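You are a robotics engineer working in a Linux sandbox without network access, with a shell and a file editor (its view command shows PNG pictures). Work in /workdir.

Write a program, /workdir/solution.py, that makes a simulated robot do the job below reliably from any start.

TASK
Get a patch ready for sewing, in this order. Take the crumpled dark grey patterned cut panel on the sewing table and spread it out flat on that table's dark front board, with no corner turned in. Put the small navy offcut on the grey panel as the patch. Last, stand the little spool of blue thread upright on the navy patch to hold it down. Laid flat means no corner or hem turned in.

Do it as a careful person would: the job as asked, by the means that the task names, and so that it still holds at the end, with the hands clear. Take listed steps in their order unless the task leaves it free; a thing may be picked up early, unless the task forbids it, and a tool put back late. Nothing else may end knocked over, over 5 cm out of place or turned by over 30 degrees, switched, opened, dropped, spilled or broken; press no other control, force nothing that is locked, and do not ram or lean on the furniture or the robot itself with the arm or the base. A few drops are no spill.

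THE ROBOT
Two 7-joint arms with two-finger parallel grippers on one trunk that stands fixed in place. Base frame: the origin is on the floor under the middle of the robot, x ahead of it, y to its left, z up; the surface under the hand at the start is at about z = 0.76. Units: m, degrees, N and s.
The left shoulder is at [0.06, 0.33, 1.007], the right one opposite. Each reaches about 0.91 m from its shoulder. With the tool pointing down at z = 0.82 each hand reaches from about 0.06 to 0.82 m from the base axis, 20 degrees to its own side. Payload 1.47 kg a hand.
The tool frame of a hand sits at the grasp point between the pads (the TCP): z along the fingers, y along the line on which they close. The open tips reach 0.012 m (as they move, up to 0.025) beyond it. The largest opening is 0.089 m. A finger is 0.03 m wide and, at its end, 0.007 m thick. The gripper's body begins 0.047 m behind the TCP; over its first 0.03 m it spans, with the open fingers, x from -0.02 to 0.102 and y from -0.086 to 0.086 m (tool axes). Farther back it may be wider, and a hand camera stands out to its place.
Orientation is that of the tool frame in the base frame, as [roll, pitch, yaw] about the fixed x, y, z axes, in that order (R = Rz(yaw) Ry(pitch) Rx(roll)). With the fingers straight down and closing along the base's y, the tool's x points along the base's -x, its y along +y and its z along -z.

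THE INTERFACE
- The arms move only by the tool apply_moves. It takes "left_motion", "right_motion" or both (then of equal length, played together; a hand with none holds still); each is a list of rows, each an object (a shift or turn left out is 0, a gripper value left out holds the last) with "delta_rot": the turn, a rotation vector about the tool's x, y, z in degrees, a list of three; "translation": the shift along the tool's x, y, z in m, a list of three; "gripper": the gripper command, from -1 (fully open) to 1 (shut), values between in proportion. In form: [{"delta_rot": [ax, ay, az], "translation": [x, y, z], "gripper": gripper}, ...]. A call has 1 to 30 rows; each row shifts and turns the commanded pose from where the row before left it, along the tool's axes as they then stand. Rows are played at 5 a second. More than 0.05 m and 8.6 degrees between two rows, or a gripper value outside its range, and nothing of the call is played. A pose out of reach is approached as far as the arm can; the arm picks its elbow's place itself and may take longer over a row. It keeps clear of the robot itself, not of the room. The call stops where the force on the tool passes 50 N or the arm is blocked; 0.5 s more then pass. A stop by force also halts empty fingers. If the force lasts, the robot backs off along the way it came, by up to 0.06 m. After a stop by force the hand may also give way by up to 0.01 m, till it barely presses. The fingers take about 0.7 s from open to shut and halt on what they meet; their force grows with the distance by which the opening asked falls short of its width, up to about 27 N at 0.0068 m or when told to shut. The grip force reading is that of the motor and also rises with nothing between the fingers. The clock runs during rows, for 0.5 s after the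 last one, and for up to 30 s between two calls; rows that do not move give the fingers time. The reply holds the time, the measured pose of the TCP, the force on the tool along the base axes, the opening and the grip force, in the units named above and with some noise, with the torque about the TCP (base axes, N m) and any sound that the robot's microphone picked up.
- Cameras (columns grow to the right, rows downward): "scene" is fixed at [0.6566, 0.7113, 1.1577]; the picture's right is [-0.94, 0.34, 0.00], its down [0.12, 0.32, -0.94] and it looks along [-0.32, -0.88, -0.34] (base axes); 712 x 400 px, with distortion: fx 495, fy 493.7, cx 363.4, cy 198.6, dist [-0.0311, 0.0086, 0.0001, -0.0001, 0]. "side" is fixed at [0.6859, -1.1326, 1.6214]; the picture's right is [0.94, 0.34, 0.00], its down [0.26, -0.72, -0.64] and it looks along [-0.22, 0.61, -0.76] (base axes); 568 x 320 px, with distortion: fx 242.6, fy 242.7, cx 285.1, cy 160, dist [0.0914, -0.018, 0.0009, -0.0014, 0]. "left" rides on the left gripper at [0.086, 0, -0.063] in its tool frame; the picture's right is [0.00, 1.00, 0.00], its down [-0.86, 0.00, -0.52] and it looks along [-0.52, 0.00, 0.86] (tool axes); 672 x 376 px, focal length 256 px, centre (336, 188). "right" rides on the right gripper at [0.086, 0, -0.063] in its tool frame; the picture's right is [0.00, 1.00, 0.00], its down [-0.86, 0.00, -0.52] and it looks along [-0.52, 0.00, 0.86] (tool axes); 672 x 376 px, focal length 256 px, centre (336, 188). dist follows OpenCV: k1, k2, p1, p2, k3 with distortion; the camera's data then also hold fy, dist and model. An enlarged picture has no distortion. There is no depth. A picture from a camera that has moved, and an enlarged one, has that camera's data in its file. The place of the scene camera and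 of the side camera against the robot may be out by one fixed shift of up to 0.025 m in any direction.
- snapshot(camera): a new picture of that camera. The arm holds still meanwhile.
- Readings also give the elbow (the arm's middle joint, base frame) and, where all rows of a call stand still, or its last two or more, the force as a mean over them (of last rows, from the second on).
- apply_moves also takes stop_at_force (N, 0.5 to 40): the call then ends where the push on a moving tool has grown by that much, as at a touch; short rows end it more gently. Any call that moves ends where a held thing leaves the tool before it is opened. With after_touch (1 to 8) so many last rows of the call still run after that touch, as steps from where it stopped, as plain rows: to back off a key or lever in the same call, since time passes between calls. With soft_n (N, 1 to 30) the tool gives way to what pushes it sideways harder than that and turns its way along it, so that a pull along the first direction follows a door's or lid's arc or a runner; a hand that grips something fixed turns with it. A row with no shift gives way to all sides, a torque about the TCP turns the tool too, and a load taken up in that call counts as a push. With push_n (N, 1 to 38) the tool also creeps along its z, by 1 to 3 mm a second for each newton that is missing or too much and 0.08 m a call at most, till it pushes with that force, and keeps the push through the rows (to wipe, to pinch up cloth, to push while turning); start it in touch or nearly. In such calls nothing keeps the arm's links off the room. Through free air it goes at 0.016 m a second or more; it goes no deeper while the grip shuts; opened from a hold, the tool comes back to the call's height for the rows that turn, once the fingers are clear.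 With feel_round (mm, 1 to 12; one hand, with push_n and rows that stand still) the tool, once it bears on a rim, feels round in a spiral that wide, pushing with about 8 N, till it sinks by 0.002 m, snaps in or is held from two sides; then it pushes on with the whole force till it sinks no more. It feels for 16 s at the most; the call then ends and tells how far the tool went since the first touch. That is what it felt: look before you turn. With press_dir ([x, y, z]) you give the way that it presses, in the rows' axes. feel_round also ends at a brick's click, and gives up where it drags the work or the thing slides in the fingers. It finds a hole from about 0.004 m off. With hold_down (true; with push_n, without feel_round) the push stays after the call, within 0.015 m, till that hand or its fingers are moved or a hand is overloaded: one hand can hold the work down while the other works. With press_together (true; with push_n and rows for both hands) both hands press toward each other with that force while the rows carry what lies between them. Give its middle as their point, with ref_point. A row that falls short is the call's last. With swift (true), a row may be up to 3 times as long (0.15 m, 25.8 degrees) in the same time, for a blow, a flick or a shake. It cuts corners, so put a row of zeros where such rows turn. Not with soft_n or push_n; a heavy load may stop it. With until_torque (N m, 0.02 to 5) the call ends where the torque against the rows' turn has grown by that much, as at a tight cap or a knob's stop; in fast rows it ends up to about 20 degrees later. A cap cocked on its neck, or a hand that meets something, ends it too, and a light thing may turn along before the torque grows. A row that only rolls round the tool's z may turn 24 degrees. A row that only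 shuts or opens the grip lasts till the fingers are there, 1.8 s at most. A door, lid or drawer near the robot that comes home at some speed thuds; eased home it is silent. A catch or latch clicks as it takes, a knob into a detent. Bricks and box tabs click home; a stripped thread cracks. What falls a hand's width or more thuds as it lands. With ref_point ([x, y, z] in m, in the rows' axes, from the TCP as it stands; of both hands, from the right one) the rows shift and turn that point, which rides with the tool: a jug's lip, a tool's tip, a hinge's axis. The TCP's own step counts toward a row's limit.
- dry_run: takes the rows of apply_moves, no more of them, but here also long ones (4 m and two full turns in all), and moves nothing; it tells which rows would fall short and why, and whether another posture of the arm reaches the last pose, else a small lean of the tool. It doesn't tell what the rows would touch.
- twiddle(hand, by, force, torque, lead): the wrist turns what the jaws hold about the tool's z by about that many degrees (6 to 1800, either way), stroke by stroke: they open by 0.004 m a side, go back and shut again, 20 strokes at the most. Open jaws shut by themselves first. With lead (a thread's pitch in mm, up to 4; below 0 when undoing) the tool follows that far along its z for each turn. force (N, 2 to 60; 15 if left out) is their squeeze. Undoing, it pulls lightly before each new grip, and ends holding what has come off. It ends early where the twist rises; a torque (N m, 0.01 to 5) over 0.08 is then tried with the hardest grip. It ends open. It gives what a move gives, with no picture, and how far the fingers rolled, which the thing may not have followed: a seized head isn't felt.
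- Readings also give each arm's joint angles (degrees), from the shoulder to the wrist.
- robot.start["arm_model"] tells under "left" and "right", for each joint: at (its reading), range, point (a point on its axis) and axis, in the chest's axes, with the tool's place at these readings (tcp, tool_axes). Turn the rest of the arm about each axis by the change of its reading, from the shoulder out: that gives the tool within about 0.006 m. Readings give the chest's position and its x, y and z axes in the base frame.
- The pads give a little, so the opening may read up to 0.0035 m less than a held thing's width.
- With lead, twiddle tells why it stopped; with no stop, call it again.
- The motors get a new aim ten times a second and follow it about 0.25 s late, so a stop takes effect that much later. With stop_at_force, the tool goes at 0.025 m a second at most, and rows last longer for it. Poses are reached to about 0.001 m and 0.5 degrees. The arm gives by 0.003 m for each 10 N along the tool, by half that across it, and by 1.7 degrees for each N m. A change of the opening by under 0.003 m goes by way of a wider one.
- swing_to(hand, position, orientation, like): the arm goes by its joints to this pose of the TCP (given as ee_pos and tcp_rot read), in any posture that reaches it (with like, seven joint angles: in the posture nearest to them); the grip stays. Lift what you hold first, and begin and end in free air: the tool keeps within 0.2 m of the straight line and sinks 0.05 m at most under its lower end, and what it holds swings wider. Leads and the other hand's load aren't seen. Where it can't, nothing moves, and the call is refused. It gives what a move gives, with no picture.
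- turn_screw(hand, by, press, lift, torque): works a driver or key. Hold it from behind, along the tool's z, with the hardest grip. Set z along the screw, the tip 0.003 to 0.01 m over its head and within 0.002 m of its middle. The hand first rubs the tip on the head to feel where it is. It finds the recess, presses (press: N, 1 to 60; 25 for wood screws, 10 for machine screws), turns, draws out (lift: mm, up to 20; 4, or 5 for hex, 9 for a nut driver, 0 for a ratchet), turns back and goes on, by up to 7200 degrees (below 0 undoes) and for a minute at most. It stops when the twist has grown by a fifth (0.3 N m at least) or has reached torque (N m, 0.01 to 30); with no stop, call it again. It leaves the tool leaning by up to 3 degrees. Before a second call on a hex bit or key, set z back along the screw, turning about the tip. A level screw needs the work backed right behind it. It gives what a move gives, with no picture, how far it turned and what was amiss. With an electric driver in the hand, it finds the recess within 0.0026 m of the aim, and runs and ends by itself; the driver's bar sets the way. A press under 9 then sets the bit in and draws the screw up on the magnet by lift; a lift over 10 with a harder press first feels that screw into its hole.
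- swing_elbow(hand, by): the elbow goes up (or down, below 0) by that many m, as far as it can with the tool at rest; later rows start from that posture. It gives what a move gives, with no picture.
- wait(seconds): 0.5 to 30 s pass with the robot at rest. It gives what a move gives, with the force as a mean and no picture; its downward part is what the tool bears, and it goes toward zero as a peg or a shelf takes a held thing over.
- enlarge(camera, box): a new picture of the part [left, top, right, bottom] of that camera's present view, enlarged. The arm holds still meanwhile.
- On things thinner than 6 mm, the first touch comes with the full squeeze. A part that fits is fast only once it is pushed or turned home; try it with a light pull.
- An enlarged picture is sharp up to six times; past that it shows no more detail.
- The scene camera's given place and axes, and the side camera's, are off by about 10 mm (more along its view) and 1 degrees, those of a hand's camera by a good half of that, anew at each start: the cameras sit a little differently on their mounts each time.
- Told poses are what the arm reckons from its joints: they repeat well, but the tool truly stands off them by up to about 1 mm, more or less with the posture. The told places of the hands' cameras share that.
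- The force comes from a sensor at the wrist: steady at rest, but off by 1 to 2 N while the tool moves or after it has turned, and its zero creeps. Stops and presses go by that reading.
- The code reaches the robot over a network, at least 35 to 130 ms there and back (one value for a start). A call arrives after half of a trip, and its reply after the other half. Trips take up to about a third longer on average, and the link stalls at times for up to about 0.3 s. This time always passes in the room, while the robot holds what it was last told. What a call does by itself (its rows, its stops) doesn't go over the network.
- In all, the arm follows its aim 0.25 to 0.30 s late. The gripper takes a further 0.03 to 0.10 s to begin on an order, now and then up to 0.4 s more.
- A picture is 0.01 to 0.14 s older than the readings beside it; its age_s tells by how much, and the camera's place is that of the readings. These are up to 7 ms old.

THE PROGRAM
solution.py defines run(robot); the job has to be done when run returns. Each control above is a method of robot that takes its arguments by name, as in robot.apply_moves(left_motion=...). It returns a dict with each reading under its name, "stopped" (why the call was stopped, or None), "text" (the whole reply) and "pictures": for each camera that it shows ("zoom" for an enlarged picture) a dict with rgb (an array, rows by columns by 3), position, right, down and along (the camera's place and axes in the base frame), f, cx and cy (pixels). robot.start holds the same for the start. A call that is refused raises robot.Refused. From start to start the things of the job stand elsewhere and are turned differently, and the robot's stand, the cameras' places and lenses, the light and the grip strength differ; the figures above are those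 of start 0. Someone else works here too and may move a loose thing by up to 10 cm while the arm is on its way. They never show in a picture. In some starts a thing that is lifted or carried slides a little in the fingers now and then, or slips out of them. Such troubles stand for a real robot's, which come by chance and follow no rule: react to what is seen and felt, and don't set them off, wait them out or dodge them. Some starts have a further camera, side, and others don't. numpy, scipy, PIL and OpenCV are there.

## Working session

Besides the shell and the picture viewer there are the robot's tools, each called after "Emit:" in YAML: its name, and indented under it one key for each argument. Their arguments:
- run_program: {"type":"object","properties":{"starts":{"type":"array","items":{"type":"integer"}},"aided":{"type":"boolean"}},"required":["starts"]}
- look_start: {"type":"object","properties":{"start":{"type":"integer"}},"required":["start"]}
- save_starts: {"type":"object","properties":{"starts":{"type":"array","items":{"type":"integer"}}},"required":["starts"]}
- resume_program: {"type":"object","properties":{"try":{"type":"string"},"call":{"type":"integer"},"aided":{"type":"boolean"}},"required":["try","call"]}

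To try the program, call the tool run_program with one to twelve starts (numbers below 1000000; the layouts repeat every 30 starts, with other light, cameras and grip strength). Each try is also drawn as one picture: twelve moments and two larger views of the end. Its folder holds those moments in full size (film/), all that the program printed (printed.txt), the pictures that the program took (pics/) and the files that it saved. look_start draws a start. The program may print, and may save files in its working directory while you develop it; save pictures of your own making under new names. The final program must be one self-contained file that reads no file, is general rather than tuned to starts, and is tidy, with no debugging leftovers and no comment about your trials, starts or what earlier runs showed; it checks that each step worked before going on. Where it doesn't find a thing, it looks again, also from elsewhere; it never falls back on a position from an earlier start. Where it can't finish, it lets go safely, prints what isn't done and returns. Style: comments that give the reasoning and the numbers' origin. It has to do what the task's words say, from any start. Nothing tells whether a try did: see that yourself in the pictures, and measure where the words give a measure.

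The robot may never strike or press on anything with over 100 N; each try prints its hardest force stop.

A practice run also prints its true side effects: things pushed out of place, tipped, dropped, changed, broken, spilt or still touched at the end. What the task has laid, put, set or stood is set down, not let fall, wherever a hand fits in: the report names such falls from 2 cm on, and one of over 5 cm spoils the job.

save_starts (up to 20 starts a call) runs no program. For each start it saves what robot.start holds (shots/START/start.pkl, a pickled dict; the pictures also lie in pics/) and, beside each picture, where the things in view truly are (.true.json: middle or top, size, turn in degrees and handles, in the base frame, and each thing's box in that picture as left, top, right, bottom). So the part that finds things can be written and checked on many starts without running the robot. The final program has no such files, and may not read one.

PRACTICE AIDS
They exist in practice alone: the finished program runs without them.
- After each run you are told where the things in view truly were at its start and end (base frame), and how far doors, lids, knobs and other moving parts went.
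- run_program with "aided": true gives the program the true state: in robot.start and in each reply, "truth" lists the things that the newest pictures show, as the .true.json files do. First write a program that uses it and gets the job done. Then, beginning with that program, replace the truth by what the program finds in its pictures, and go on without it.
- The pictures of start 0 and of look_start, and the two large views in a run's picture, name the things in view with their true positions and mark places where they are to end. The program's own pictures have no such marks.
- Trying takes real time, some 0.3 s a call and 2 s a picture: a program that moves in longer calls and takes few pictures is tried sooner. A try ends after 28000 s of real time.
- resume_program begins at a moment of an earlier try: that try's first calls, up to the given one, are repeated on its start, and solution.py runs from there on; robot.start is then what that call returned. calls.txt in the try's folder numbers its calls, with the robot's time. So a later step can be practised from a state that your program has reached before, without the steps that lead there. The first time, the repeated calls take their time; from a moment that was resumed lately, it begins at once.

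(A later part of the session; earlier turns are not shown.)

```bash
cd /workdir && wc -l dev/main.py && sed -n 1,420p dev/main.py
```

```text
826 dev/main.py
"""Spread the grey panel on the dark board, lay the navy offcut on it, stand the blue spool on that.

Everything is found with the two hand cameras, which are first calibrated on the table itself.
The left hand pinches the panel, draws it onto the board and strokes its pleats out; the panel
stays in touch with the table, since a hanging cloth curls up and lands on its own corners.
The right hand then brings the offcut and the spool. Each step is a loop of looking, acting and
looking again, so a thing that was moved or has slipped is simply found and fetched anew.

Lengths are in m, angles in degrees, places in the base frame.
"""
import contextlib
from collections import namedtuple

import cv2
import numpy as np
from scipy import ndimage
from scipy.optimize import least_squares
from scipy.spatial.transform import Rotation

# Sizes of the furniture and the things, as measured.
TABLE = 0.76
CLOTH = TABLE + 0.002  # the face of a cloth that lies flat
BOARD_DEPTH = 0.30
PANEL_SIZE = (0.165, 0.145)
OFFCUT_SIZE = (0.069, 0.059)
SPOOL_HEIGHT, SPOOL_RADIUS, THREAD_RADIUS, FLANGE = 0.043, 0.014, 0.0123, 0.004

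# The gripper, and the heights of its TCP that follow from it.
OPEN = 0.089
TOUCH = TABLE + 0.025  # nearly shut fingertips, 0.025 beyond the TCP, meet the table
HOVER = TABLE + 0.10  # the tips pass 0.03 over a spool and the camera sees what lies under them
SPOOL_GRIP = TOUCH + 0.007  # the pads cover both flanges and the tips stay off the cloth
SPOOL_GAP = 0.052  # 0.012 to spare on either side of a spool
BERTH = 0.062  # room to a spool's axis: 0.04 for fingers or load, its radius, 0.008 to spare
PRESS = 4.0  # N; well over the force sensor's error of 2 N, and light enough for cloth to slide

TRIES = 5


class Trouble(Exception):
    """The job cannot go on."""


def unit(angle):
    return np.array([np.cos(np.radians(angle)), np.sin(np.radians(angle))])


def bearing(vector):
    return np.degrees(np.arctan2(vector[1], vector[0]))


def apart(a, b):
    return np.linalg.norm(np.subtract(a, b), axis=-1)


def off_line(point, a, b):
    """Distance of a point from the stretch (or stretches) a-b."""
    run = np.subtract(b, a)
    share = ((point - a) * run).sum(-1) / np.maximum((run * run).sum(-1), 1e-9)
    return apart(point, a + np.clip(share, 0, 1)[..., None] * run)


# ---------------------------------------------------------------- cameras

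class View:
    """A hand camera's picture, its pose corrected by the error of the mount (shift, turn)."""

    def __init__(self, picture, error):
        axes = np.column_stack([picture[k] for k in ("right", "down", "along")])
        self.rgb, self.f = picture["rgb"].astype(np.float32), picture["f"]
        self.eye = np.asarray(picture["position"]) + axes @ error[:3]
        self.axes = axes @ Rotation.from_rotvec(error[3:]).as_matrix()
        self.centre = np.array([picture["cx"], picture["cy"]]) - 0.5  # as an array index
        self.clear = np.ones(self.rgb.shape[:2], np.float32)  # 0 where the fingers are in the way
        for finger in picture["fingers"]:
            cv2.fillConvexPoly(self.clear, cv2.convexHull(self.pixel(finger).astype(np.int32)), 0)
        # Blueness, redness and lightness. As log ratios the first two hardly change with shade
        # or exposure; the 8 grey levels added keep the grain of dark parts down.
        r, g, b = np.moveaxis(np.log(cv2.GaussianBlur(self.rgb, (0, 0), 0.8) + 8), -1, 0)
        self.tint = np.dstack([b - (r + g) / 2, r - g, (r + g + b) / 3])

    def pixel(self, points):
        d = (points - self.eye) @ self.axes
        return self.centre + self.f * d[..., :2] / np.maximum(d[..., 2:], 1e-3)

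    def ray(self, pixels):
        d = (pixels - self.centre) / self.f @ self.axes[:, :2].T + self.axes[:, 2]
        return d / np.linalg.norm(d, axis=-1, keepdims=True)

    def place(self, pixel, z):
        """Where (x, y) a pixel's ray comes down to the height z."""
        ray = self.ray(pixel)
        return (self.eye + ray * (z - self.eye[2]) / min(ray[2], -1e-3))[:2]


class Plan:
    """A view redrawn on the table as seen from straight above: rows run along x, columns along y."""

    def __init__(self, view, low, high, cell=0.001):
        self.low, self.cell = np.asarray(low, float), cell
        shape = np.rint((np.asarray(high) - self.low) / cell).astype(int)
        points = self.point(np.moveaxis(np.indices(shape), 0, -1))
        pixels = view.pixel(np.insert(points, 2, CLOTH, axis=-1)).astype(np.float32)
        self.rgb, self.tint = (cv2.remap(a, pixels, None, cv2.INTER_LINEAR, borderMode=cv2.BORDER_REPLICATE)
                               for a in (view.rgb, view.tint))
        self.seen = cv2.remap(view.clear, pixels, None, cv2.INTER_LINEAR) > 0.99

    def point(self, cells):
        return self.low + self.cell * np.asarray(cells, float)


def peak_offset(s):
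    """Where the top of a 3 x 3 patch of scores lies from its middle; NaN on a ridge, which has none."""
    slope = np.array([s[2, 1] - s[0, 1], s[1, 2] - s[1, 0]]) / 2
    mixed = (s[2, 2] + s[0, 0] - s[0, 2] - s[2, 0]) / 4
    bend = np.array([[s[2, 1] + s[0, 1] - 2 * s[1, 1], mixed], [mixed, s[1, 2] + s[1, 0] - 2 * s[1, 1]]])
    return -np.linalg.solve(bend, slope) if np.linalg.eigvalsh(bend).max() < -0.01 else np.nan


def track(views):
    """Pixels [view, feature] of features of the first view that others show too; NaN where lost.

    On the table plane the views differ by little more than a shift, so patches can be matched.
    """
    half, search = 9, 30  # cells: patches of 24 mm, sought within 37 mm
    y = views[0].eye[1]
    plans = [Plan(v, (0.2, y - 0.45), (0.95, y + 0.45), 0.00125) for v in views]
    greys = [cv2.GaussianBlur(np.sqrt(p.rgb.mean(-1)), (0, 0), 1.0) for p in plans]
    inside = [ndimage.minimum_filter(p.seen, 2 * half + 1, mode="constant") for p in plans]
    m = half + search
    allowed = np.pad(inside[0][m:-m, m:-m], m).astype(np.uint8)
    corners = cv2.goodFeaturesToTrack(greys[0], 500, 0.004, 7, mask=allowed, blockSize=7)
    if corners is None:
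        raise Trouble("a hand camera shows nothing")
    corners = corners[:, 0, ::-1].astype(int)
    cells = np.full((len(views), len(corners), 2), np.nan)
    cells[0] = corners
    for n, (r, c) in enumerate(corners):
        patch = greys[0][r - half:r + half + 1, c - half:c + half + 1]
        for k in range(1, len(views)):
            score = cv2.matchTemplate(greys[k][r - m:r + m + 1, c - m:c + m + 1], patch, cv2.TM_CCOEFF_NORMED)
            _, best, _, (j, i) = cv2.minMaxLoc(score[1:-1, 1:-1])
            at = (r + i + 1 - search, c + j + 1 - search)
            if best > 0.88 and inside[k][at]:
                cells[k, n] = np.add(at, peak_offset(score[i:i + 3, j:j + 3].astype(float)))
    cells = cells[:, np.isfinite(cells[..., 0]).sum(0) >= 2]
    return np.array([v.pixel(np.insert(p.point(c), 2, CLOTH, axis=1)) for v, p, c in zip(views, plans, cells)])


def mount_error(pictures):
    """The shift and turn of a camera on its mount with which its rays to each feature meet."""
    spread = np.array([0.005, 0.005, 0.008, 0.01, 0.01, 0.01])  # the mount's tolerance, m and rad

    def misses(error, pixels):
        rays, eyes, frames = [], [], []
        for view, seen in zip(nominal, pixels):
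            frames.append(view.axes @ Rotation.from_rotvec(error[3:]).as_matrix() @ view.axes.T)
            rays.append(view.ray(np.nan_to_num(seen)) @ frames[-1].T)
            eyes.append(view.eye + view.axes @ error[:3])
        rays = np.array(rays)
        across = (np.eye(3) - rays[..., None] * rays[..., None, :]) * np.isfinite(pixels[..., :1, None])
        points = np.linalg.solve(across.sum(0), np.einsum("vnij,vj->ni", across, eyes)[..., None])[..., 0]
        return np.nan_to_num([v.pixel(v.eye + (points - e) @ f) for v, e, f in zip(nominal, eyes, frames)] - pixels)

    error = np.zeros(6)
    nominal = [View(p, error) for p in pictures]
    for gate, soft in ((15.0, 1.0), (1.5, 0.25)):  # px: a rough pass, then one without false matches
        pixels = track([View(p, error) for p in pictures])
        pixels = pixels[:, np.abs(misses(error, pixels)).max((0, 2)) < gate]
        error = spread * least_squares(lambda u: np.append(misses(u * spread, pixels), 0.1 * u),
                                       error / spread, loss="cauchy", f_scale=soft).x
    return error


# ---------------------------------------------------------------- finding things

def find_seam(view):
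    """The x at which the dark board meets the table's pale top: the longest step from dark to pale."""
    plan = Plan(view, (0.35, view.eye[1] - 0.5), (0.8, view.eye[1] + 0.2), 0.002)
    light = np.where(plan.seen, plan.tint[..., 2], np.nan)
    votes = np.where(light[6:] - light[:-6] > 0.4, np.nan_to_num(light[4:-2] - light[2:-4]), 0).sum(1)
    return plan.point((votes.argmax() + 3, 0))[0] if votes.max() > 20 else None


def read_pale_top(views, seam):
    """The tint of the pale top just behind the seam, and the y at which it ends on the left.

    This top is the cameras' white card: all colour limits below are counted from its tint.
    """
    plans = [Plan(v, (seam - 0.06, -0.9), (seam + 0.018, 0.6), 0.002) for v in views]
    seen = np.array([p.seen.all(0) & (p.rgb[-3].max(-1) < 250) for p in plans])
    strips = np.array([np.median(p.tint[-6:], axis=0) for p in plans])
    pale = seen & (strips[..., 2] > np.array([p.tint[0, :, 2] for p in plans]) + 0.5)
    if pale.sum() < 30:
        raise Trouble("the table's pale top was not found")
    cool = strips[..., 0] - strips[..., 1]  # pink cloth, wood and the next table are all warmer
    white = np.median(strips[pale & (cool > np.percentile(cool[pale], 90) - 0.05)], axis=0)
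    pale &= np.abs(strips - white)[..., :2].max(-1) < 0.05
    rim = seen & (strips[..., 0] - white[0] < -0.65) & (np.abs(strips[..., 1] - white[1] - 0.5) < 0.25)
    top, rim = (ndimage.binary_opening(2 * m.sum(0) > seen.sum(0), np.ones(4)) for m in (pale, rim))
    top &= np.cumsum(rim & (np.cumsum(top) > 0)) == 0  # beyond its orange wooden rim lies the next table
    return white * (1, 1, 0), plans[0].point((0, len(top) - top[::-1].argmax()))[1]


class Cloth:
    """The outline of a cloth, and how it compares with that cloth lying flat."""

    def __init__(self, plan, mask, size):
        contours, _ = cv2.findContours(mask.astype(np.uint8), cv2.RETR_EXTERNAL, cv2.CHAIN_APPROX_NONE)
        cells = max(contours, key=len)[:, 0, ::-1]
        self.outline, self.centre = plan.point(cells), plan.point(ndimage.center_of_mass(mask))
        self.whole = ndimage.binary_erosion(plan.seen, iterations=3)[tuple(cells.T)].mean() > 0.95
        self.share = mask.sum() * plan.cell ** 2 / np.prod(size)
        self.box = cv2.boxPoints(cv2.minAreaRect(self.outline.astype(np.float32))).astype(float)
        # The corners belong where the straight middle stretches of the edges meet.
        lines = []
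        for middle, out, length in self.sides():
            along = np.array([-out[1], out[0]])
            u, v = (self.outline - middle) @ along, (self.outline - middle) @ out
            edge = (np.abs(u) < 0.3 * length) & (v > v.min() / 2)
            slope, shift = np.polyfit(u[edge], v[edge], 1) if edge.sum() > 5 else (0, 0)
            normal = out - np.clip(slope, -0.2, 0.2) * along
            lines.append(np.append(normal, -normal @ middle - shift))
        meets = np.cross(lines, np.roll(lines, -1, axis=0))
        self.corners = meets[:, :2] / meets[:, 2:]
        self.corner_gaps = apart(self.corners[:, None], self.outline).min(1)

    def sides(self):
        """Middle, outward normal and length of each side of the enclosing box."""
        for a, b in zip(self.box, np.roll(self.box, 1, axis=0)):
            yield (a + b) / 2, unit(bearing(a + b - 2 * self.box.mean(0))), apart(a, b)

    def depth(self, point):
        """How far inside the outline a point lies; negative outside."""
        return cv2.pointPolygonTest(self.outline.astype(np.float32), tuple(map(float, point)), True)

    def rim(self, start, direction):
        """The last point of the cloth on the line from start in that direction."""
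        offsets = self.outline - start
        aside = np.abs(offsets @ (-direction[1], direction[0]))
        return start + direction * (offsets[aside < aside.min() + 0.003] @ direction).max()


def parts(mask, least):
    """The connected parts of a mask with at least so many cells, the largest first."""
    labels, _ = ndimage.label(mask)
    sizes = np.bincount(labels.ravel())
    return (labels == n for n in np.argsort(-sizes) if n and sizes[n] >= least)


def find_panel(view, low, high):
    """The panel's grey has a blueness of 0.10, the board -0.11 and its sheen 0; red figures tell it from steel."""
    plan = Plan(view, low, high)
    blue, red, _ = np.moveaxis(cv2.GaussianBlur(plan.tint, (0, 0), 1.5), -1, 0)
    figures = (red > 0.25) & (blue > -0.7 * red)
    cloth = ndimage.binary_fill_holes(((blue > 0.06) | figures) & plan.seen)
    for core in parts(ndimage.binary_opening(cloth, iterations=3), 2500):  # a tenth of the panel
        if 0.05 < np.median(blue[core]) < 0.2 and 0.002 < figures[core].mean() < 0.3:
            # The rim is the sharpest change of colour within 6 mm of that core.
            seeds = np.where(ndimage.binary_dilation(core, iterations=6), 0, 1).astype(np.int32)
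            seeds[ndimage.binary_erosion(core, iterations=2)] = 2
            colour = cv2.GaussianBlur(plan.tint, (0, 0), 0.8) * (250, 100, 80) + (128, 100, -220)
            inside = cv2.watershed(np.clip(colour, 0, 255).astype(np.uint8), seeds) == 2
            return Cloth(plan, inside, PANEL_SIZE)
    return None


def find_offcut(view, low, high):
    """Navy has a blueness of 0.42 with as much red as green; blue thread and print lack the red."""
    plan = Plan(view, low, high)
    blue, red, _ = np.moveaxis(cv2.GaussianBlur(plan.tint, (0, 0), 0.8), -1, 0)
    navy = ndimage.binary_opening((blue > 0.23) & (np.abs(red + 0.04) < 0.17) & plan.seen, np.ones((4, 4)))
    for part in parts(navy, 800):  # a fifth of the offcut
        if np.median(blue[part]) > 0.3:
            hull = np.zeros(navy.shape, np.uint8)  # takes in the pale figure on the offcut's edge
            cv2.fillConvexPoly(hull, cv2.convexHull(cv2.findNonZero(part.astype(np.uint8))), 1)
            return Cloth(plan, hull > 0, OFFCUT_SIZE)
    return None


Spool = namedtuple("Spool", "centre heading blue fit")  # heading: of a lying spool's axis, else None


def draw_spool(view, pose, origin, shape):
    """A spool as the view would show it (1 flange, 2 thread): standing at (x, y) or lying at (x, y, heading)."""
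    lying = len(pose) > 2
    centre = np.append(pose[:2], TABLE + (SPOOL_RADIUS if lying else SPOOL_HEIGHT / 2))
    axis = np.append(unit(pose[2]), 0) if lying else np.array([0.0, 0.0, 1.0])
    across = np.array([0.0, 0.0, 1.0] if lying else [1.0, 0.0, 0.0])
    ring = unit(np.arange(0, 360, 18)).T @ [across, np.cross(axis, across)]
    axis *= np.sign(axis @ (view.eye - centre))  # far parts are painted first
    outer, inner = SPOOL_HEIGHT / 2, SPOOL_HEIGHT / 2 - FLANGE
    image = np.zeros(shape, np.uint8)
    for ends, radius, label in (((-outer, -inner), SPOOL_RADIUS, 1), ((-inner, inner), THREAD_RADIUS, 2),
                                ((inner, outer), SPOOL_RADIUS, 1)):
        pixels = view.pixel(np.vstack([centre + end * axis + radius * ring for end in ends])) - origin
        cv2.fillConvexPoly(image, cv2.convexHull(np.rint(16 * pixels).astype(np.int32)), label, shift=4)
    return image


def fit_spool(view, blob, thread, flange, guess):
    """The pose near the guess whose drawing covers the blob and lies on the right colours.

    Also returns how well it does so (0 to 1) and how much lighter the flanges are than what is around.
    """
    middle = np.append(guess, TABLE + SPOOL_RADIUS)
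    reach = 0.06 * view.f / ((middle - view.eye) @ view.axes[:, 2])
    origin = np.maximum(view.pixel(middle) - reach, 0).astype(int)
    window = tuple(slice(o, o + int(2 * reach)) for o in origin[::-1])
    size, blob, thread, flange = np.count_nonzero(blob), blob[window], thread[window], flange[window]
    light, clear = view.tint[..., 2][window], view.clear[window].astype(np.uint8)

    def cover(pose):
        image = draw_spool(view, pose, origin, blob.shape) * clear
        on_flange = np.count_nonzero(flange & (image == 1))
        matched = on_flange + np.count_nonzero(thread & (image == 2))
        union = np.count_nonzero(image) + size - np.count_nonzero(image[blob])
        return matched / union * np.sqrt(on_flange / max(np.count_nonzero(image == 1), 1))

    def climb(pose):
        best = cover(pose)
        for step in (0.008, 0.004, 0.002, 0.001, 0.0005):
            steps = np.diag([step, step, 2500 * step][:len(pose)])
            while True:
                trials = np.vstack([pose + steps, pose - steps])
                scores = [cover(trial) for trial in trials]
                if max(scores) <= best:
                    break
                pose, best = trials[np.argmax(scores)], max(scores)
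        return pose, best

    pose, _ = max((climb(p) for p in [guess] + [np.append(guess, h) for h in (0, 45, 90, 135)]), key=lambda r: r[1])
    image = draw_spool(view, pose, origin, blob.shape) * clear
    # Blur wipes out thin parts, so the verdict leaves the rims out and forgives a sliver of thread.
    flanges, body = (ndimage.binary_erosion(image == n) for n in (1, 2))
    around = ndimage.binary_dilation(image, iterations=6) & ~ndimage.binary_dilation(image, iterations=3)
    if not flanges.any() or not around.any():
        return pose, 0.0, 0.0
    fit = (flange[flanges].mean() * (thread[body].sum() + 150) / (body.sum() + 150)
           * np.count_nonzero(blob[ndimage.binary_dilation(image)]) / size)
    return pose, fit, np.median(light[flanges]) - np.percentile(light[around], 75)


def find_spools(view, low, high):
    """The spools in view, best fit first: blue thread between wooden flanges, or red between white ones."""
    blue, red, light = np.moveaxis(view.tint, -1, 0)
    light = light - np.percentile(light, 30)  # against the board, which fills much of any view
    wood = (light > 0.2) & (blue < -0.22) & (red > 0.13) & (red < 0.4)
    white = (light > 0.6) & (np.abs(blue) < 0.2) & (red < 0.25)
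    spools = []
    # The search starts from plain thread colour, or from a flange, which hides the thread from above
    # and then has to stand out all round. Blur pales the thread's rim, so the fit takes a laxer limit.
    for is_blue, plain, thread, flange in ((True, (blue > 0.35) & (red < -0.22), blue > 0.1, wood),
                                           (False, red > 0.6, red > 0.35, white)):
        for seeds, height, least in ((plain, SPOOL_RADIUS, -np.inf), (flange, SPOOL_HEIGHT, 0.35)):
            for blob in parts(seeds & (view.clear > 0), 30):
                pixels = np.argwhere(blob)[:, ::-1]
                guess = view.place(pixels.mean(0), TABLE + height)
                width = 2 * SPOOL_RADIUS * view.f / ((np.append(guess, TABLE + height) - view.eye) @ view.axes[:, 2])
                cut_off = pixels.min() < 3 or (pixels.max(0) + 3 >= blob.shape[::-1]).any()
                if cut_off or (guess < low).any() or (guess > high).any() or not 0.2 < len(pixels) / width ** 2 < 2.5:
                    continue
                pose, fit, contrast = fit_spool(view, blob, thread, flange, guess)
                if fit > 0.6 and contrast > least:
                    spools.append(Spool(pose[:2], pose[2] if len(pose) > 2 else None, is_blue, fit))
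    return sorted(spools, key=lambda s: -s.fit)


def spool_stands_at(view, xy):
    """Whether blue thread fills its place. Between the fingers the flanges are too shaded to go by."""
    body = view.tint[draw_spool(view, xy, 0, view.clear.shape) == 2]
    return len(body) > 0 and np.mean((body[:, 0] > 0.3) & (body[:, 1] < -0.15)) > 0.6


# ---------------------------------------------------------------- moving

class Hand:
    """One arm with its gripper and camera.

    The fingers point down. At yaw 0 they close along y, with the camera on the robot's side;
    a positive lean points the camera more steeply down.
    """

    def __init__(self, robot, side):
        self.robot, self.side, self.reply = robot, side, robot.start
        self.outward = 1 if side == "left" else -1
        self.shoulder = np.array(robot.start["arm_model"][side]["point"][0][:2])
        self.error, self.white = np.zeros(6), np.zeros(3)

    @property
    def position(self):
        return np.array(self.reply[self.side + "_ee_pos"])

    @property
    def angles(self):
        """Roll, pitch and yaw of the tool frame, counted without a jump over the range that the wrist covers."""
        least = np.array([0, -180, self.outward * 100])
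        return (self.reply[self.side + "_tcp_rot"] - least) % 360 + least

    @property
    def gap(self):
        return self.reply[self.side + "_finger_gap"]

    def yaw_at(self, *places, wish=0.0, period=None, spare=2):
        """The yaw nearest to the wish that leaves the wrist so many degrees to spare at all those places.

        The last joint meets its stop 5 degrees outward of the bearing from the shoulder. With a
        period, the wish counts alike at such intervals, and the first one within reach is taken.
        """
        limit = max(self.outward * bearing(p - self.shoulder) for p in places) + 5 + spare
        wish *= self.outward
        if period:
            least = max(limit - 15, -45)
            wish = (wish - least) % period + least
        return self.outward * max(wish, limit)

    def play(self, rows, **options):
        """Play the rows; returns why they were stopped, or None."""
        for first in range(0, len(rows), 30):
            self.reply = self.robot.apply_moves(**{self.side + "_motion": rows[first:first + 30]}, **options)
```

```bash
cd /workdir && sed -n 420,1000p dev/main.py
```

```text
            self.reply = self.robot.apply_moves(**{self.side + "_motion": rows[first:first + 30]}, **options)
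            if self.reply["stopped"]:
                break
        return self.reply["stopped"]

    def move(self, xy=None, z=None, yaw=None, lean=0.0, gap=None, step=0.045, **options):
        """Go straight to a pose, by that step a row; what is left out stays as it is."""
        here, now = self.position, self.angles
        shift = np.append(here[:2] if xy is None else xy, here[2] if z is None else z) - here
        then = now if yaw is None else np.array([180, -lean, 180 + yaw])
        count = int(max(np.linalg.norm(shift) / step, np.abs(then - now).sum() / 8.0)) + 1
        frames = Rotation.from_euler("xyz", np.linspace(now, then, count + 1), degrees=True)
        rows = [{"translation": frames[k].inv().apply(shift / count).tolist(),
                 "delta_rot": (frames[k].inv() * frames[k + 1]).as_rotvec(degrees=True).tolist()}
                for k in range(count)]
        if gap is not None:
            rows[0]["gripper"] = 1 - 2 * gap / OPEN
        return self.play(rows + [{"translation": [0, 0, 0]}], **options)  # the last row lets the arm settle

    def rise(self):
        """Lift the hand clear of everything that stands on the board."""
        if self.position[2] < HOVER - 0.01:
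            self.move(z=HOVER, step=0.02)

    def unwind(self):
        """In free air before the shoulder, put the elbow straight up: the posture that yaw_at counts on."""
        xy, z = self.shoulder + (0.29, 0), TABLE + 0.29
        self.rise()
        self.move(xy, z)
        with contextlib.suppress(self.robot.Refused):  # then the arm goes on as it is
            self.reply = self.robot.swing_to(hand=self.side, position=[*xy.tolist(), z],
                                             orientation=[180, 0, -120 * self.outward],
                                             like=[0, -35, 0, 138, 0, 77, -120])

    def travel(self, xy, z, yaw, lean=0.0, gap=OPEN):
        """Take the empty hand to a pose; if a joint runs into its stop, unwind the arm and go again."""
        for prepare in (self.rise, self.unwind):
            prepare()
            self.move(xy, z, yaw, lean, gap)
            if apart(self.position, [*xy, z]) < 0.006:
                return
        raise Trouble(f"the {self.side} hand cannot get to {np.round([*xy, z], 3)}")

    def grip(self, *gaps, **options):
        """Take the fingers through these openings, one a row."""
        return self.play([{"gripper": float(1 - 2 * gap / OPEN)} for gap in gaps], **options)

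    def touch(self, z=TOUCH):
        """Lower the hand till it, or what it holds, meets the surface expected at this TCP height."""
        if self.position[2] > z + 0.016:
            self.move(z=z + 0.012, step=0.015)
        for _ in range(3):  # the sensor's own error can end a descent early
            self.move(z=z - 0.008, step=0.005, stop_at_force=2.5)
            if self.position[2] < z + 0.006:
                break

    def picture(self, reply):
        """The hand's picture in a reply, with the corners of a solid round each finger and its links."""
        inner = self.gap / 2 - 0.002
        corners = np.array([(x, y, z) for x in (-0.017, 0.017) for y, z in
                            ((inner, 0.026), (inner + 0.016, 0.026), (inner, -0.04), (inner + 0.04, -0.04))])
        frame = Rotation.from_euler("xyz", self.angles, degrees=True)
        fingers = [self.position + frame.apply(corners * (1, side, 1)) for side in (1, -1)]
        return dict(reply["pictures"][self.side], fingers=fingers)

    def snapshot(self):
        return self.picture(self.robot.snapshot(camera=self.side))

    def view(self, picture=None):
        """A picture, by default a new one, corrected for the camera's mount and colour cast."""
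        view = View(picture or self.snapshot(), self.error)
        view.tint -= self.white
        return view


# ---------------------------------------------------------------- the job

class Job:
    def __init__(self, robot):
        self.left, self.right = Hand(robot, "left"), Hand(robot, "right")
        self.seam = self.end = None  # x of the board's far edge, y of its left end
        self.low = self.high = None  # the part of the table in which things are looked for
        self.panel = self.offcut = self.spool = self.red_spool = None  # as last seen

    # ------------------------------------------------------------ looking

    def survey(self):
        """Calibrate both cameras, measure the table and note where the things are."""
        pictures = {}
        for hand, y in ((self.right, -0.31), (self.left, 0.06)):
            # Turning and leaning between the pictures is what shows a shift of the camera.
            # The last pose overlooks that hand's half of the board.
            pictures[hand] = [hand.snapshot()]
            hand.unwind()
            for xy, z, yaw, lean in (((0.40, y), 0.97, 60, -10), ((0.38, y), 0.93, 15, -15),
                                     ((0.36, y + 0.06), 1.05, 0, 15)):
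                hand.travel(xy, z, hand.outward * yaw, lean)
                pictures[hand].append(hand.snapshot())
            hand.error = mount_error(pictures[hand])
        seams = [seam for seam in (find_seam(self.right.view(p)) for p in pictures[self.right]) if seam]
        if not seams:
            raise Trouble("the dark board was not found")
        self.seam = np.median(seams)
        self.right.white, _ = read_pale_top([self.right.view(p) for p in pictures[self.right]], self.seam)
        self.left.white, self.end = read_pale_top([self.left.view(p) for p in pictures[self.left]], self.seam)
        self.low = np.array([self.seam - BOARD_DEPTH - 0.02, self.end - 1.2])
        self.high = np.array([self.seam + 0.25, self.end + 0.03])
        for hand, taken in pictures.items():
            for picture in taken:
                self.note(hand.view(picture))
        for name in ("panel", "offcut", "spool", "red_spool"):  # the red spool matters only as an obstacle
            if not getattr(self, name) and not self.search(name) and name != "red_spool":
                raise Trouble(f"the {name} was not found")

    def note(self, view):
        """Remember what a view shows; returns the names of the things in it."""
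        low = np.maximum(self.low, view.eye[:2] - 0.35)
        high = np.maximum(np.minimum(self.high, view.eye[:2] + (0.55, 0.35)), low + 0.05)
        spools = find_spools(view, low, np.minimum(high, (self.seam + 0.1, np.inf)))
        found = {"panel": find_panel(view, low, high), "offcut": find_offcut(view, low, high),
                 "spool": next((s for s in spools if s.blue), None),
                 "red_spool": next((s for s in spools if not s.blue), None)}
        for name, thing in found.items():
            # A cloth cut off by the picture's edge or a finger only hints at where to look.
            if isinstance(thing, Cloth) and not thing.whole:
                known, found[name] = getattr(self, name), None
                if known and apart(known.centre, thing.centre) < apart(known.centre, known.box[0]):
                    continue
            if thing:
                setattr(self, name, thing)
        return {name for name, thing in found.items() if thing}

    def overlook(self, hand, xy, z=TABLE + 0.19):
        """Look steeply down on a place. The hand stays over the board, clear of machine and thread cones."""
        xy = (np.clip(xy[0] + 0.03, 0.32, self.seam - 0.06), xy[1])
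        hand.travel(xy, z, hand.yaw_at(xy), 12)
        return self.note(hand.view())

    def search(self, name):
        """Look for a thing from places all along the board, first over its near half, then over its far one."""
        for x in (self.seam - 0.21, self.seam - 0.10):
            for hand, back in ((self.left, 0.1), (self.left, 0.3), (self.right, 0.5), (self.right, 0.7),
                               (self.right, 0.9)):
                self.make_way(hand)
                if name in self.overlook(hand, (x, self.end - back), TABLE + 0.26):
                    return True
        return False

    def locate(self, hand, name, near=None):
        """See a thing afresh: where it is expected, where it was last glimpsed, or else anywhere."""
        if near is None or name not in self.overlook(hand, near):
            known = getattr(self, name)
            if not (known and name in self.overlook(hand, known.centre) or self.search(name)):
                raise Trouble(f"the {name} was not found")
            self.make_way(hand)
        return getattr(self, name)

    def hover(self, hand, name, aim):
        """Bring the hand over a thing till a picture from there shows it still in place.

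        aim(thing) gives the place and the yaw for the fingers; the last of them are returned.
        """
        for _ in range(TRIES):
            xy, yaw = aim(getattr(self, name))
            hand.travel(xy, HOVER, yaw)
            if name not in self.note(hand.view()):
                self.locate(hand, name)
                continue
            new_xy, new_yaw = aim(getattr(self, name))
            if apart(new_xy, xy) < 0.015:
                if abs(new_yaw - yaw) > 10:  # a wide turn is made up here, where it sweeps nothing away
                    hand.travel(new_xy, HOVER, new_yaw)
                return new_xy, new_yaw
        raise Trouble(f"the {name} could not be pinned down")

    # ------------------------------------------------------------ handling

    def make_way(self, hand):
        """Take the other hand aside, 0.3 from the middle of where this one works."""
        other, y = (self.right, min(self.end - 0.58, -0.35)) if hand is self.left else (self.left, self.end + 0.18)
        if apart(other.position, (0.34, y, TABLE + 0.26)) > 0.06:
            other.travel((0.34, y), TABLE + 0.26, other.yaw_at((0.34, y), spare=15))

    def carry(self, hand, goal, z, spools):
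        """Carry a load low, so that a slip does no harm: round the spools, or over them if need be.

        Returns False if it was lost on the way.
        """
        start = hand.position[:2]
        # Detours stay on the board, 0.06 short of the seam, where clothes and the phone begin.
        grid = np.mgrid[self.seam - BOARD_DEPTH + 0.04:self.seam - 0.055:0.01,
                        min(start[1], goal[1]) - 0.04:max(start[1], goal[1]):0.01].reshape(2, -1).T
        vias = np.vstack([goal, grid])
        for centre in (s.centre for s in spools if s):
            room = min(BERTH, apart(centre, start) - 0.001, apart(centre, goal) - 0.001)
            vias = vias[np.minimum(off_line(centre, start, vias), off_line(centre, vias, goal)) > room]
        if len(vias):
            via = vias[np.argmin(apart(start, vias) + 1.001 * apart(vias, goal))]
        else:
            via, z = goal, z + SPOOL_HEIGHT
        legs = [start, via] + ([goal] if apart(via, goal) > 0 else [])
        return not any(hand.move(xy, z, step=0.03 if n else 0.012) for n, xy in enumerate(legs))

    def pinch(self, hand, xy, yaw, gap):
        """Press the parted fingertips on a cloth and shut them on the fold that rises between them."""
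        hand.move(xy, TOUCH + 0.045, yaw, gap=gap, step=0.01)
        hand.touch()
        hand.grip(gap, gap, 0, 0, push_n=PRESS)
        hand.move(z=TOUCH + 0.006, gap=0)
        return hand.gap > 0.0008  # a fold reads 0.002, nothing 0

    def unpinch(self, hand, gap):
        """The reverse of a pinch: fingertips that part while they press draw the fold flat again."""
        hand.touch()
        hand.grip(0, 0, *np.arange(0.008, gap, 0.008), gap, gap, push_n=PRESS)
        hand.rise()

    def stroke(self, hand, start, direction, length):
        """Press the shut fingertips on a cloth and slide it along, stopping short of any spool."""
        for centre in (s.centre for s in (self.spool, self.red_spool) if s):
            while length > 0 and off_line(centre, start, start + length * direction) < BERTH - 0.015:
                length -= 0.005
        if length <= 0:
            return
        goal = start + length * direction
        hand.travel(start, HOVER, hand.yaw_at(start, goal, wish=bearing(direction), period=90), gap=0)
        hand.touch()
        hand.grip(0, push_n=PRESS, hold_down=True)
        hand.move(goal, step=0.01, push_n=PRESS)
        hand.rise()

    def free_spot(self):
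        """A place for the blue spool just right of the panel's part of the board, away from other things."""
        spots = np.array([(self.seam - x, self.end - y) for y in (0.32, 0.34) for x in (0.15, 0.11, 0.19, 0.23)])
        room = np.min([apart(spots, t.centre) for t in (self.red_spool, self.offcut) if t], axis=0)
        return spots[np.argmax(np.minimum(room, 0.11))]

    def spool_yaw(self, hand, spool, goal):
        """The least yaw that keeps the hand off the red spool and, behind the seam, off the machine."""
        def cost(yaw):
            low_parts = [side * 0.035 * unit(yaw + 90) for side in (1, -1)]  # the fingers
            if spool.heading is not None:  # and the camera, when the hand leans back
                low_parts += [part - 0.11 * unit(yaw) for part in low_parts]
            room = apart(spool.centre + low_parts, self.red_spool.centre).min() if self.red_spool else np.inf
            overhang = spool.centre[0] + 0.086 * abs(unit(yaw)[1]) - self.seam - 0.03
            return abs(yaw) + 5000 * max(0.055 - room, 0) + 1000 * max(overhang, 0)

        if spool.heading is None:
            yaws = [hand.yaw_at(spool.centre, goal, wish=hand.outward * w, spare=5) for w in range(-40, 141, 10)]
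        else:
            yaws = [hand.yaw_at(spool.centre, goal, wish=spool.heading + w, period=360) for w in (0, 180)]
        return min((yaw for yaw in yaws if abs(yaw) < 270), key=cost)

    def move_spool(self, hand, goal):
        """Fetch the blue spool and stand it at the goal, or first just stand it up; then look at the outcome."""
        self.make_way(hand)
        xy, yaw = self.hover(hand, "spool", lambda s: (s.centre, self.spool_yaw(hand, s, goal)))
        if self.spool.heading is None:
            hand.move(xy, SPOOL_GRIP + SPOOL_HEIGHT, yaw, gap=SPOOL_GAP, step=0.01)
            hand.move(xy, SPOOL_GRIP, step=0.005, stop_at_force=5)
            if (hand.position[2] < SPOOL_GRIP + 0.005 and spool_stands_at(hand.view(), xy)
                    and self.take_spool(hand) and self.carry(hand, goal, SPOOL_GRIP + 0.013, [self.red_spool])):
                hand.touch(SPOOL_GRIP)
        else:
            self.upend_spool(hand, xy, yaw)
        if hand.gap < SPOOL_GAP - 0.005:
            hand.grip(2 * SPOOL_RADIUS + 0.004, SPOOL_GAP, SPOOL_GAP)
        hand.rise()
        return self.locate(hand, "spool", hand.position[:2])

    def take_spool(self, hand):
        hand.grip(2 * SPOOL_RADIUS + 0.006, 0, 0)
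        return hand.gap > SPOOL_RADIUS

    def upend_spool(self, hand, xy, yaw):
        """Grip a fallen spool leaning back by 25 degrees, and set it down leaning forward by 55.

        It would take 33 degrees to topple it, so it settles the last 10 by itself.
        """
        hand.move(xy - 0.008 * unit(yaw), TOUCH + 0.045, yaw, -25, SPOOL_GAP, step=0.01)
        hand.move(z=TOUCH + 0.016, step=0.005, stop_at_force=5)
        if hand.position[2] > TOUCH + 0.02:  # a finger has come down on it
            return
        hand.touch(TOUCH + 0.004)
        hand.move(z=hand.position[2] + 0.004)  # off any cloth, for the fingers lengthen as they shut
        if not self.take_spool(hand):
            return
        along_board = 90 * hand.outward  # there is room for the leaning wrist only that way
        if not (hand.move(z=TOUCH + 0.025, yaw=yaw) or hand.move(yaw=along_board)
                or not self.carry(hand, self.free_spot(), TOUCH + 0.025, [self.red_spool])
                or hand.move(yaw=along_board, lean=55)):
            hand.touch(TOUCH + 0.009)

    # ------------------------------------------------------------ the steps

    def clear_lane(self):
        """The panel needs the last 0.275 of the board; a blue spool that stands there is set aside."""
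        for _ in range(TRIES):
            if self.spool.centre[1] < self.end - 0.275:
                return
            self.move_spool(self.left, self.free_spot())
        raise Trouble("the blue spool is still in the panel's way")

    def panel_flat(self):
        return self.panel.share > 0.97 and self.panel.corner_gaps.max() < 0.009

    def panel_on_board(self):
        low, high = self.panel.outline.min(0), self.panel.outline.max(0)
        return low[0] > self.seam - BOARD_DEPTH + 0.015 and high[0] < self.seam - 0.04 and high[1] < self.end - 0.05

    def fetch_panel(self, goal):
        """Pinch the pleat at the panel's near edge and draw the panel onto the board, its tail trailing."""
        hand = self.left

        def aim(panel):
            # 0.04 from the free left edge both fingers stand on the panel, clear of the cloth beside it.
            front = panel.outline[panel.outline[:, 0] < panel.outline[:, 0].min() + 0.03]
            y = front[:, 1].max() - 0.039
            xy = np.array([panel.rim(np.array([panel.centre[0], y + 0.025]), unit(180))[0] + 0.018, y])
            return xy, hand.yaw_at(xy, (goal[0] - 0.065, y))

        xy, yaw = self.hover(hand, "panel", aim)
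        if self.pinch(hand, xy, yaw, 0.04):
            # Raising the edge by 0.03 frees the corner that lies under the neighbouring cloth.
            y, x = min(xy[1], self.end - 0.07), goal[0] - PANEL_SIZE[0] / 2 + 0.018
            legs = (((xy[0] - 0.01, y + 0.005), 0.03, 0.01), (((xy[0] + x) / 2, y + 0.005), 0.03, 0.02),
                    ((x, y), 0.01, 0.02))
            if not any(hand.move(to, TOUCH + height, step=step) for to, height, step in legs):
                self.unpinch(hand, 0.06)
                return
        hand.grip(0.04)

    def spread_panel(self):
        hand = self.left
        goal = np.array([self.seam - BOARD_DEPTH / 2 - 0.01, self.end - 0.145])
        self.make_way(hand)
        panel = self.panel
        for attempt in range(3 * TRIES):
            if self.panel_flat() and self.panel_on_board():
                return
            self.clear_lane()
            if panel.outline[:, 0].max() > self.seam - 0.02:
                self.fetch_panel(goal)
                expected = hand.position[:2] + (0.065, 0)
            else:
                if not self.panel_on_board() or apart(panel.centre, goal) > 0.02:
                    # Drawn by one edge, a cloth gives up its pleats before its far edge follows.
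                    _, out, width = max(panel.sides(), key=lambda s: s[1] @ (goal - panel.centre))
                    rim = panel.rim(panel.centre, out)
                    length = (goal - rim) @ out + min(np.prod(PANEL_SIZE) / width, PANEL_SIZE[0]) / 2
                else:
                    out = unit(bearing(panel.corners[attempt % 4] - panel.centre))
                    rim, length = panel.rim(panel.centre, out) - 0.01 * out, 0.025
                self.stroke(hand, rim - 0.013 * out, out, length)
                expected = (panel.centre + 3 * goal) / 4
            panel = self.locate(hand, "panel", expected)
        raise Trouble("the panel would not lie flat")

    def lay_patch(self):
        hand = self.right
        self.make_way(hand)

        def aim(offcut):
            # Pinched across its narrow way, the offcut has flaps too short to hang in under it.
            _, out, _ = min(offcut.sides(), key=lambda s: s[2])
            return offcut.centre, hand.yaw_at(offcut.centre, self.panel.centre, wish=bearing(out), period=180)

        for _ in range(TRIES):
            xy, yaw = self.hover(hand, "offcut", aim)
            # The flaps hang 0.014 below the fingertips and have to clear the panel's edge.
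            if self.pinch(hand, xy, yaw, 0.032) and self.carry(hand, self.panel.centre, TOUCH + 0.027,
                                                               [self.spool, self.red_spool]):
                self.unpinch(hand, 0.04)
            else:
                hand.grip(0.032)
            offcut = self.locate(hand, "offcut", hand.position[:2])
            if apart(offcut.centre, self.panel.centre) < 0.025 and offcut.share > 0.85:
                return
        raise Trouble("the offcut would not lie flat on the panel")

    def stand_spool(self):
        for _ in range(2 * TRIES):
            spool = self.move_spool(self.right, self.offcut.centre)
            if spool.heading is None and apart(spool.centre, self.offcut.centre) < 0.012:
                return
        raise Trouble("the spool would not stand on the patch")

    def let_go(self):
        for hand in (self.left, self.right):
            if hand.position[2] < HOVER - 0.01:
                hand.grip(max(hand.gap, 0.045))
            hand.move(z=max(hand.position[2], TABLE + 0.22), step=0.03)


def run(robot):
    job = Job(robot)
    steps = [("looking the table over", job.survey), ("spreading the grey panel", job.spread_panel),
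             ("laying the navy patch", job.lay_patch), ("standing the blue spool", job.stand_spool)]
    for n, (_, step) in enumerate(steps):
        try:
            step()
        except (Trouble, robot.Refused) as reason:
            print(f"Not done: {', '.join(name for name, _ in steps[n:])} ({reason}).")
            break
    else:
        print("Done: the panel lies flat on the board, the patch on it, and the spool stands on the patch.")
    job.let_go()
```

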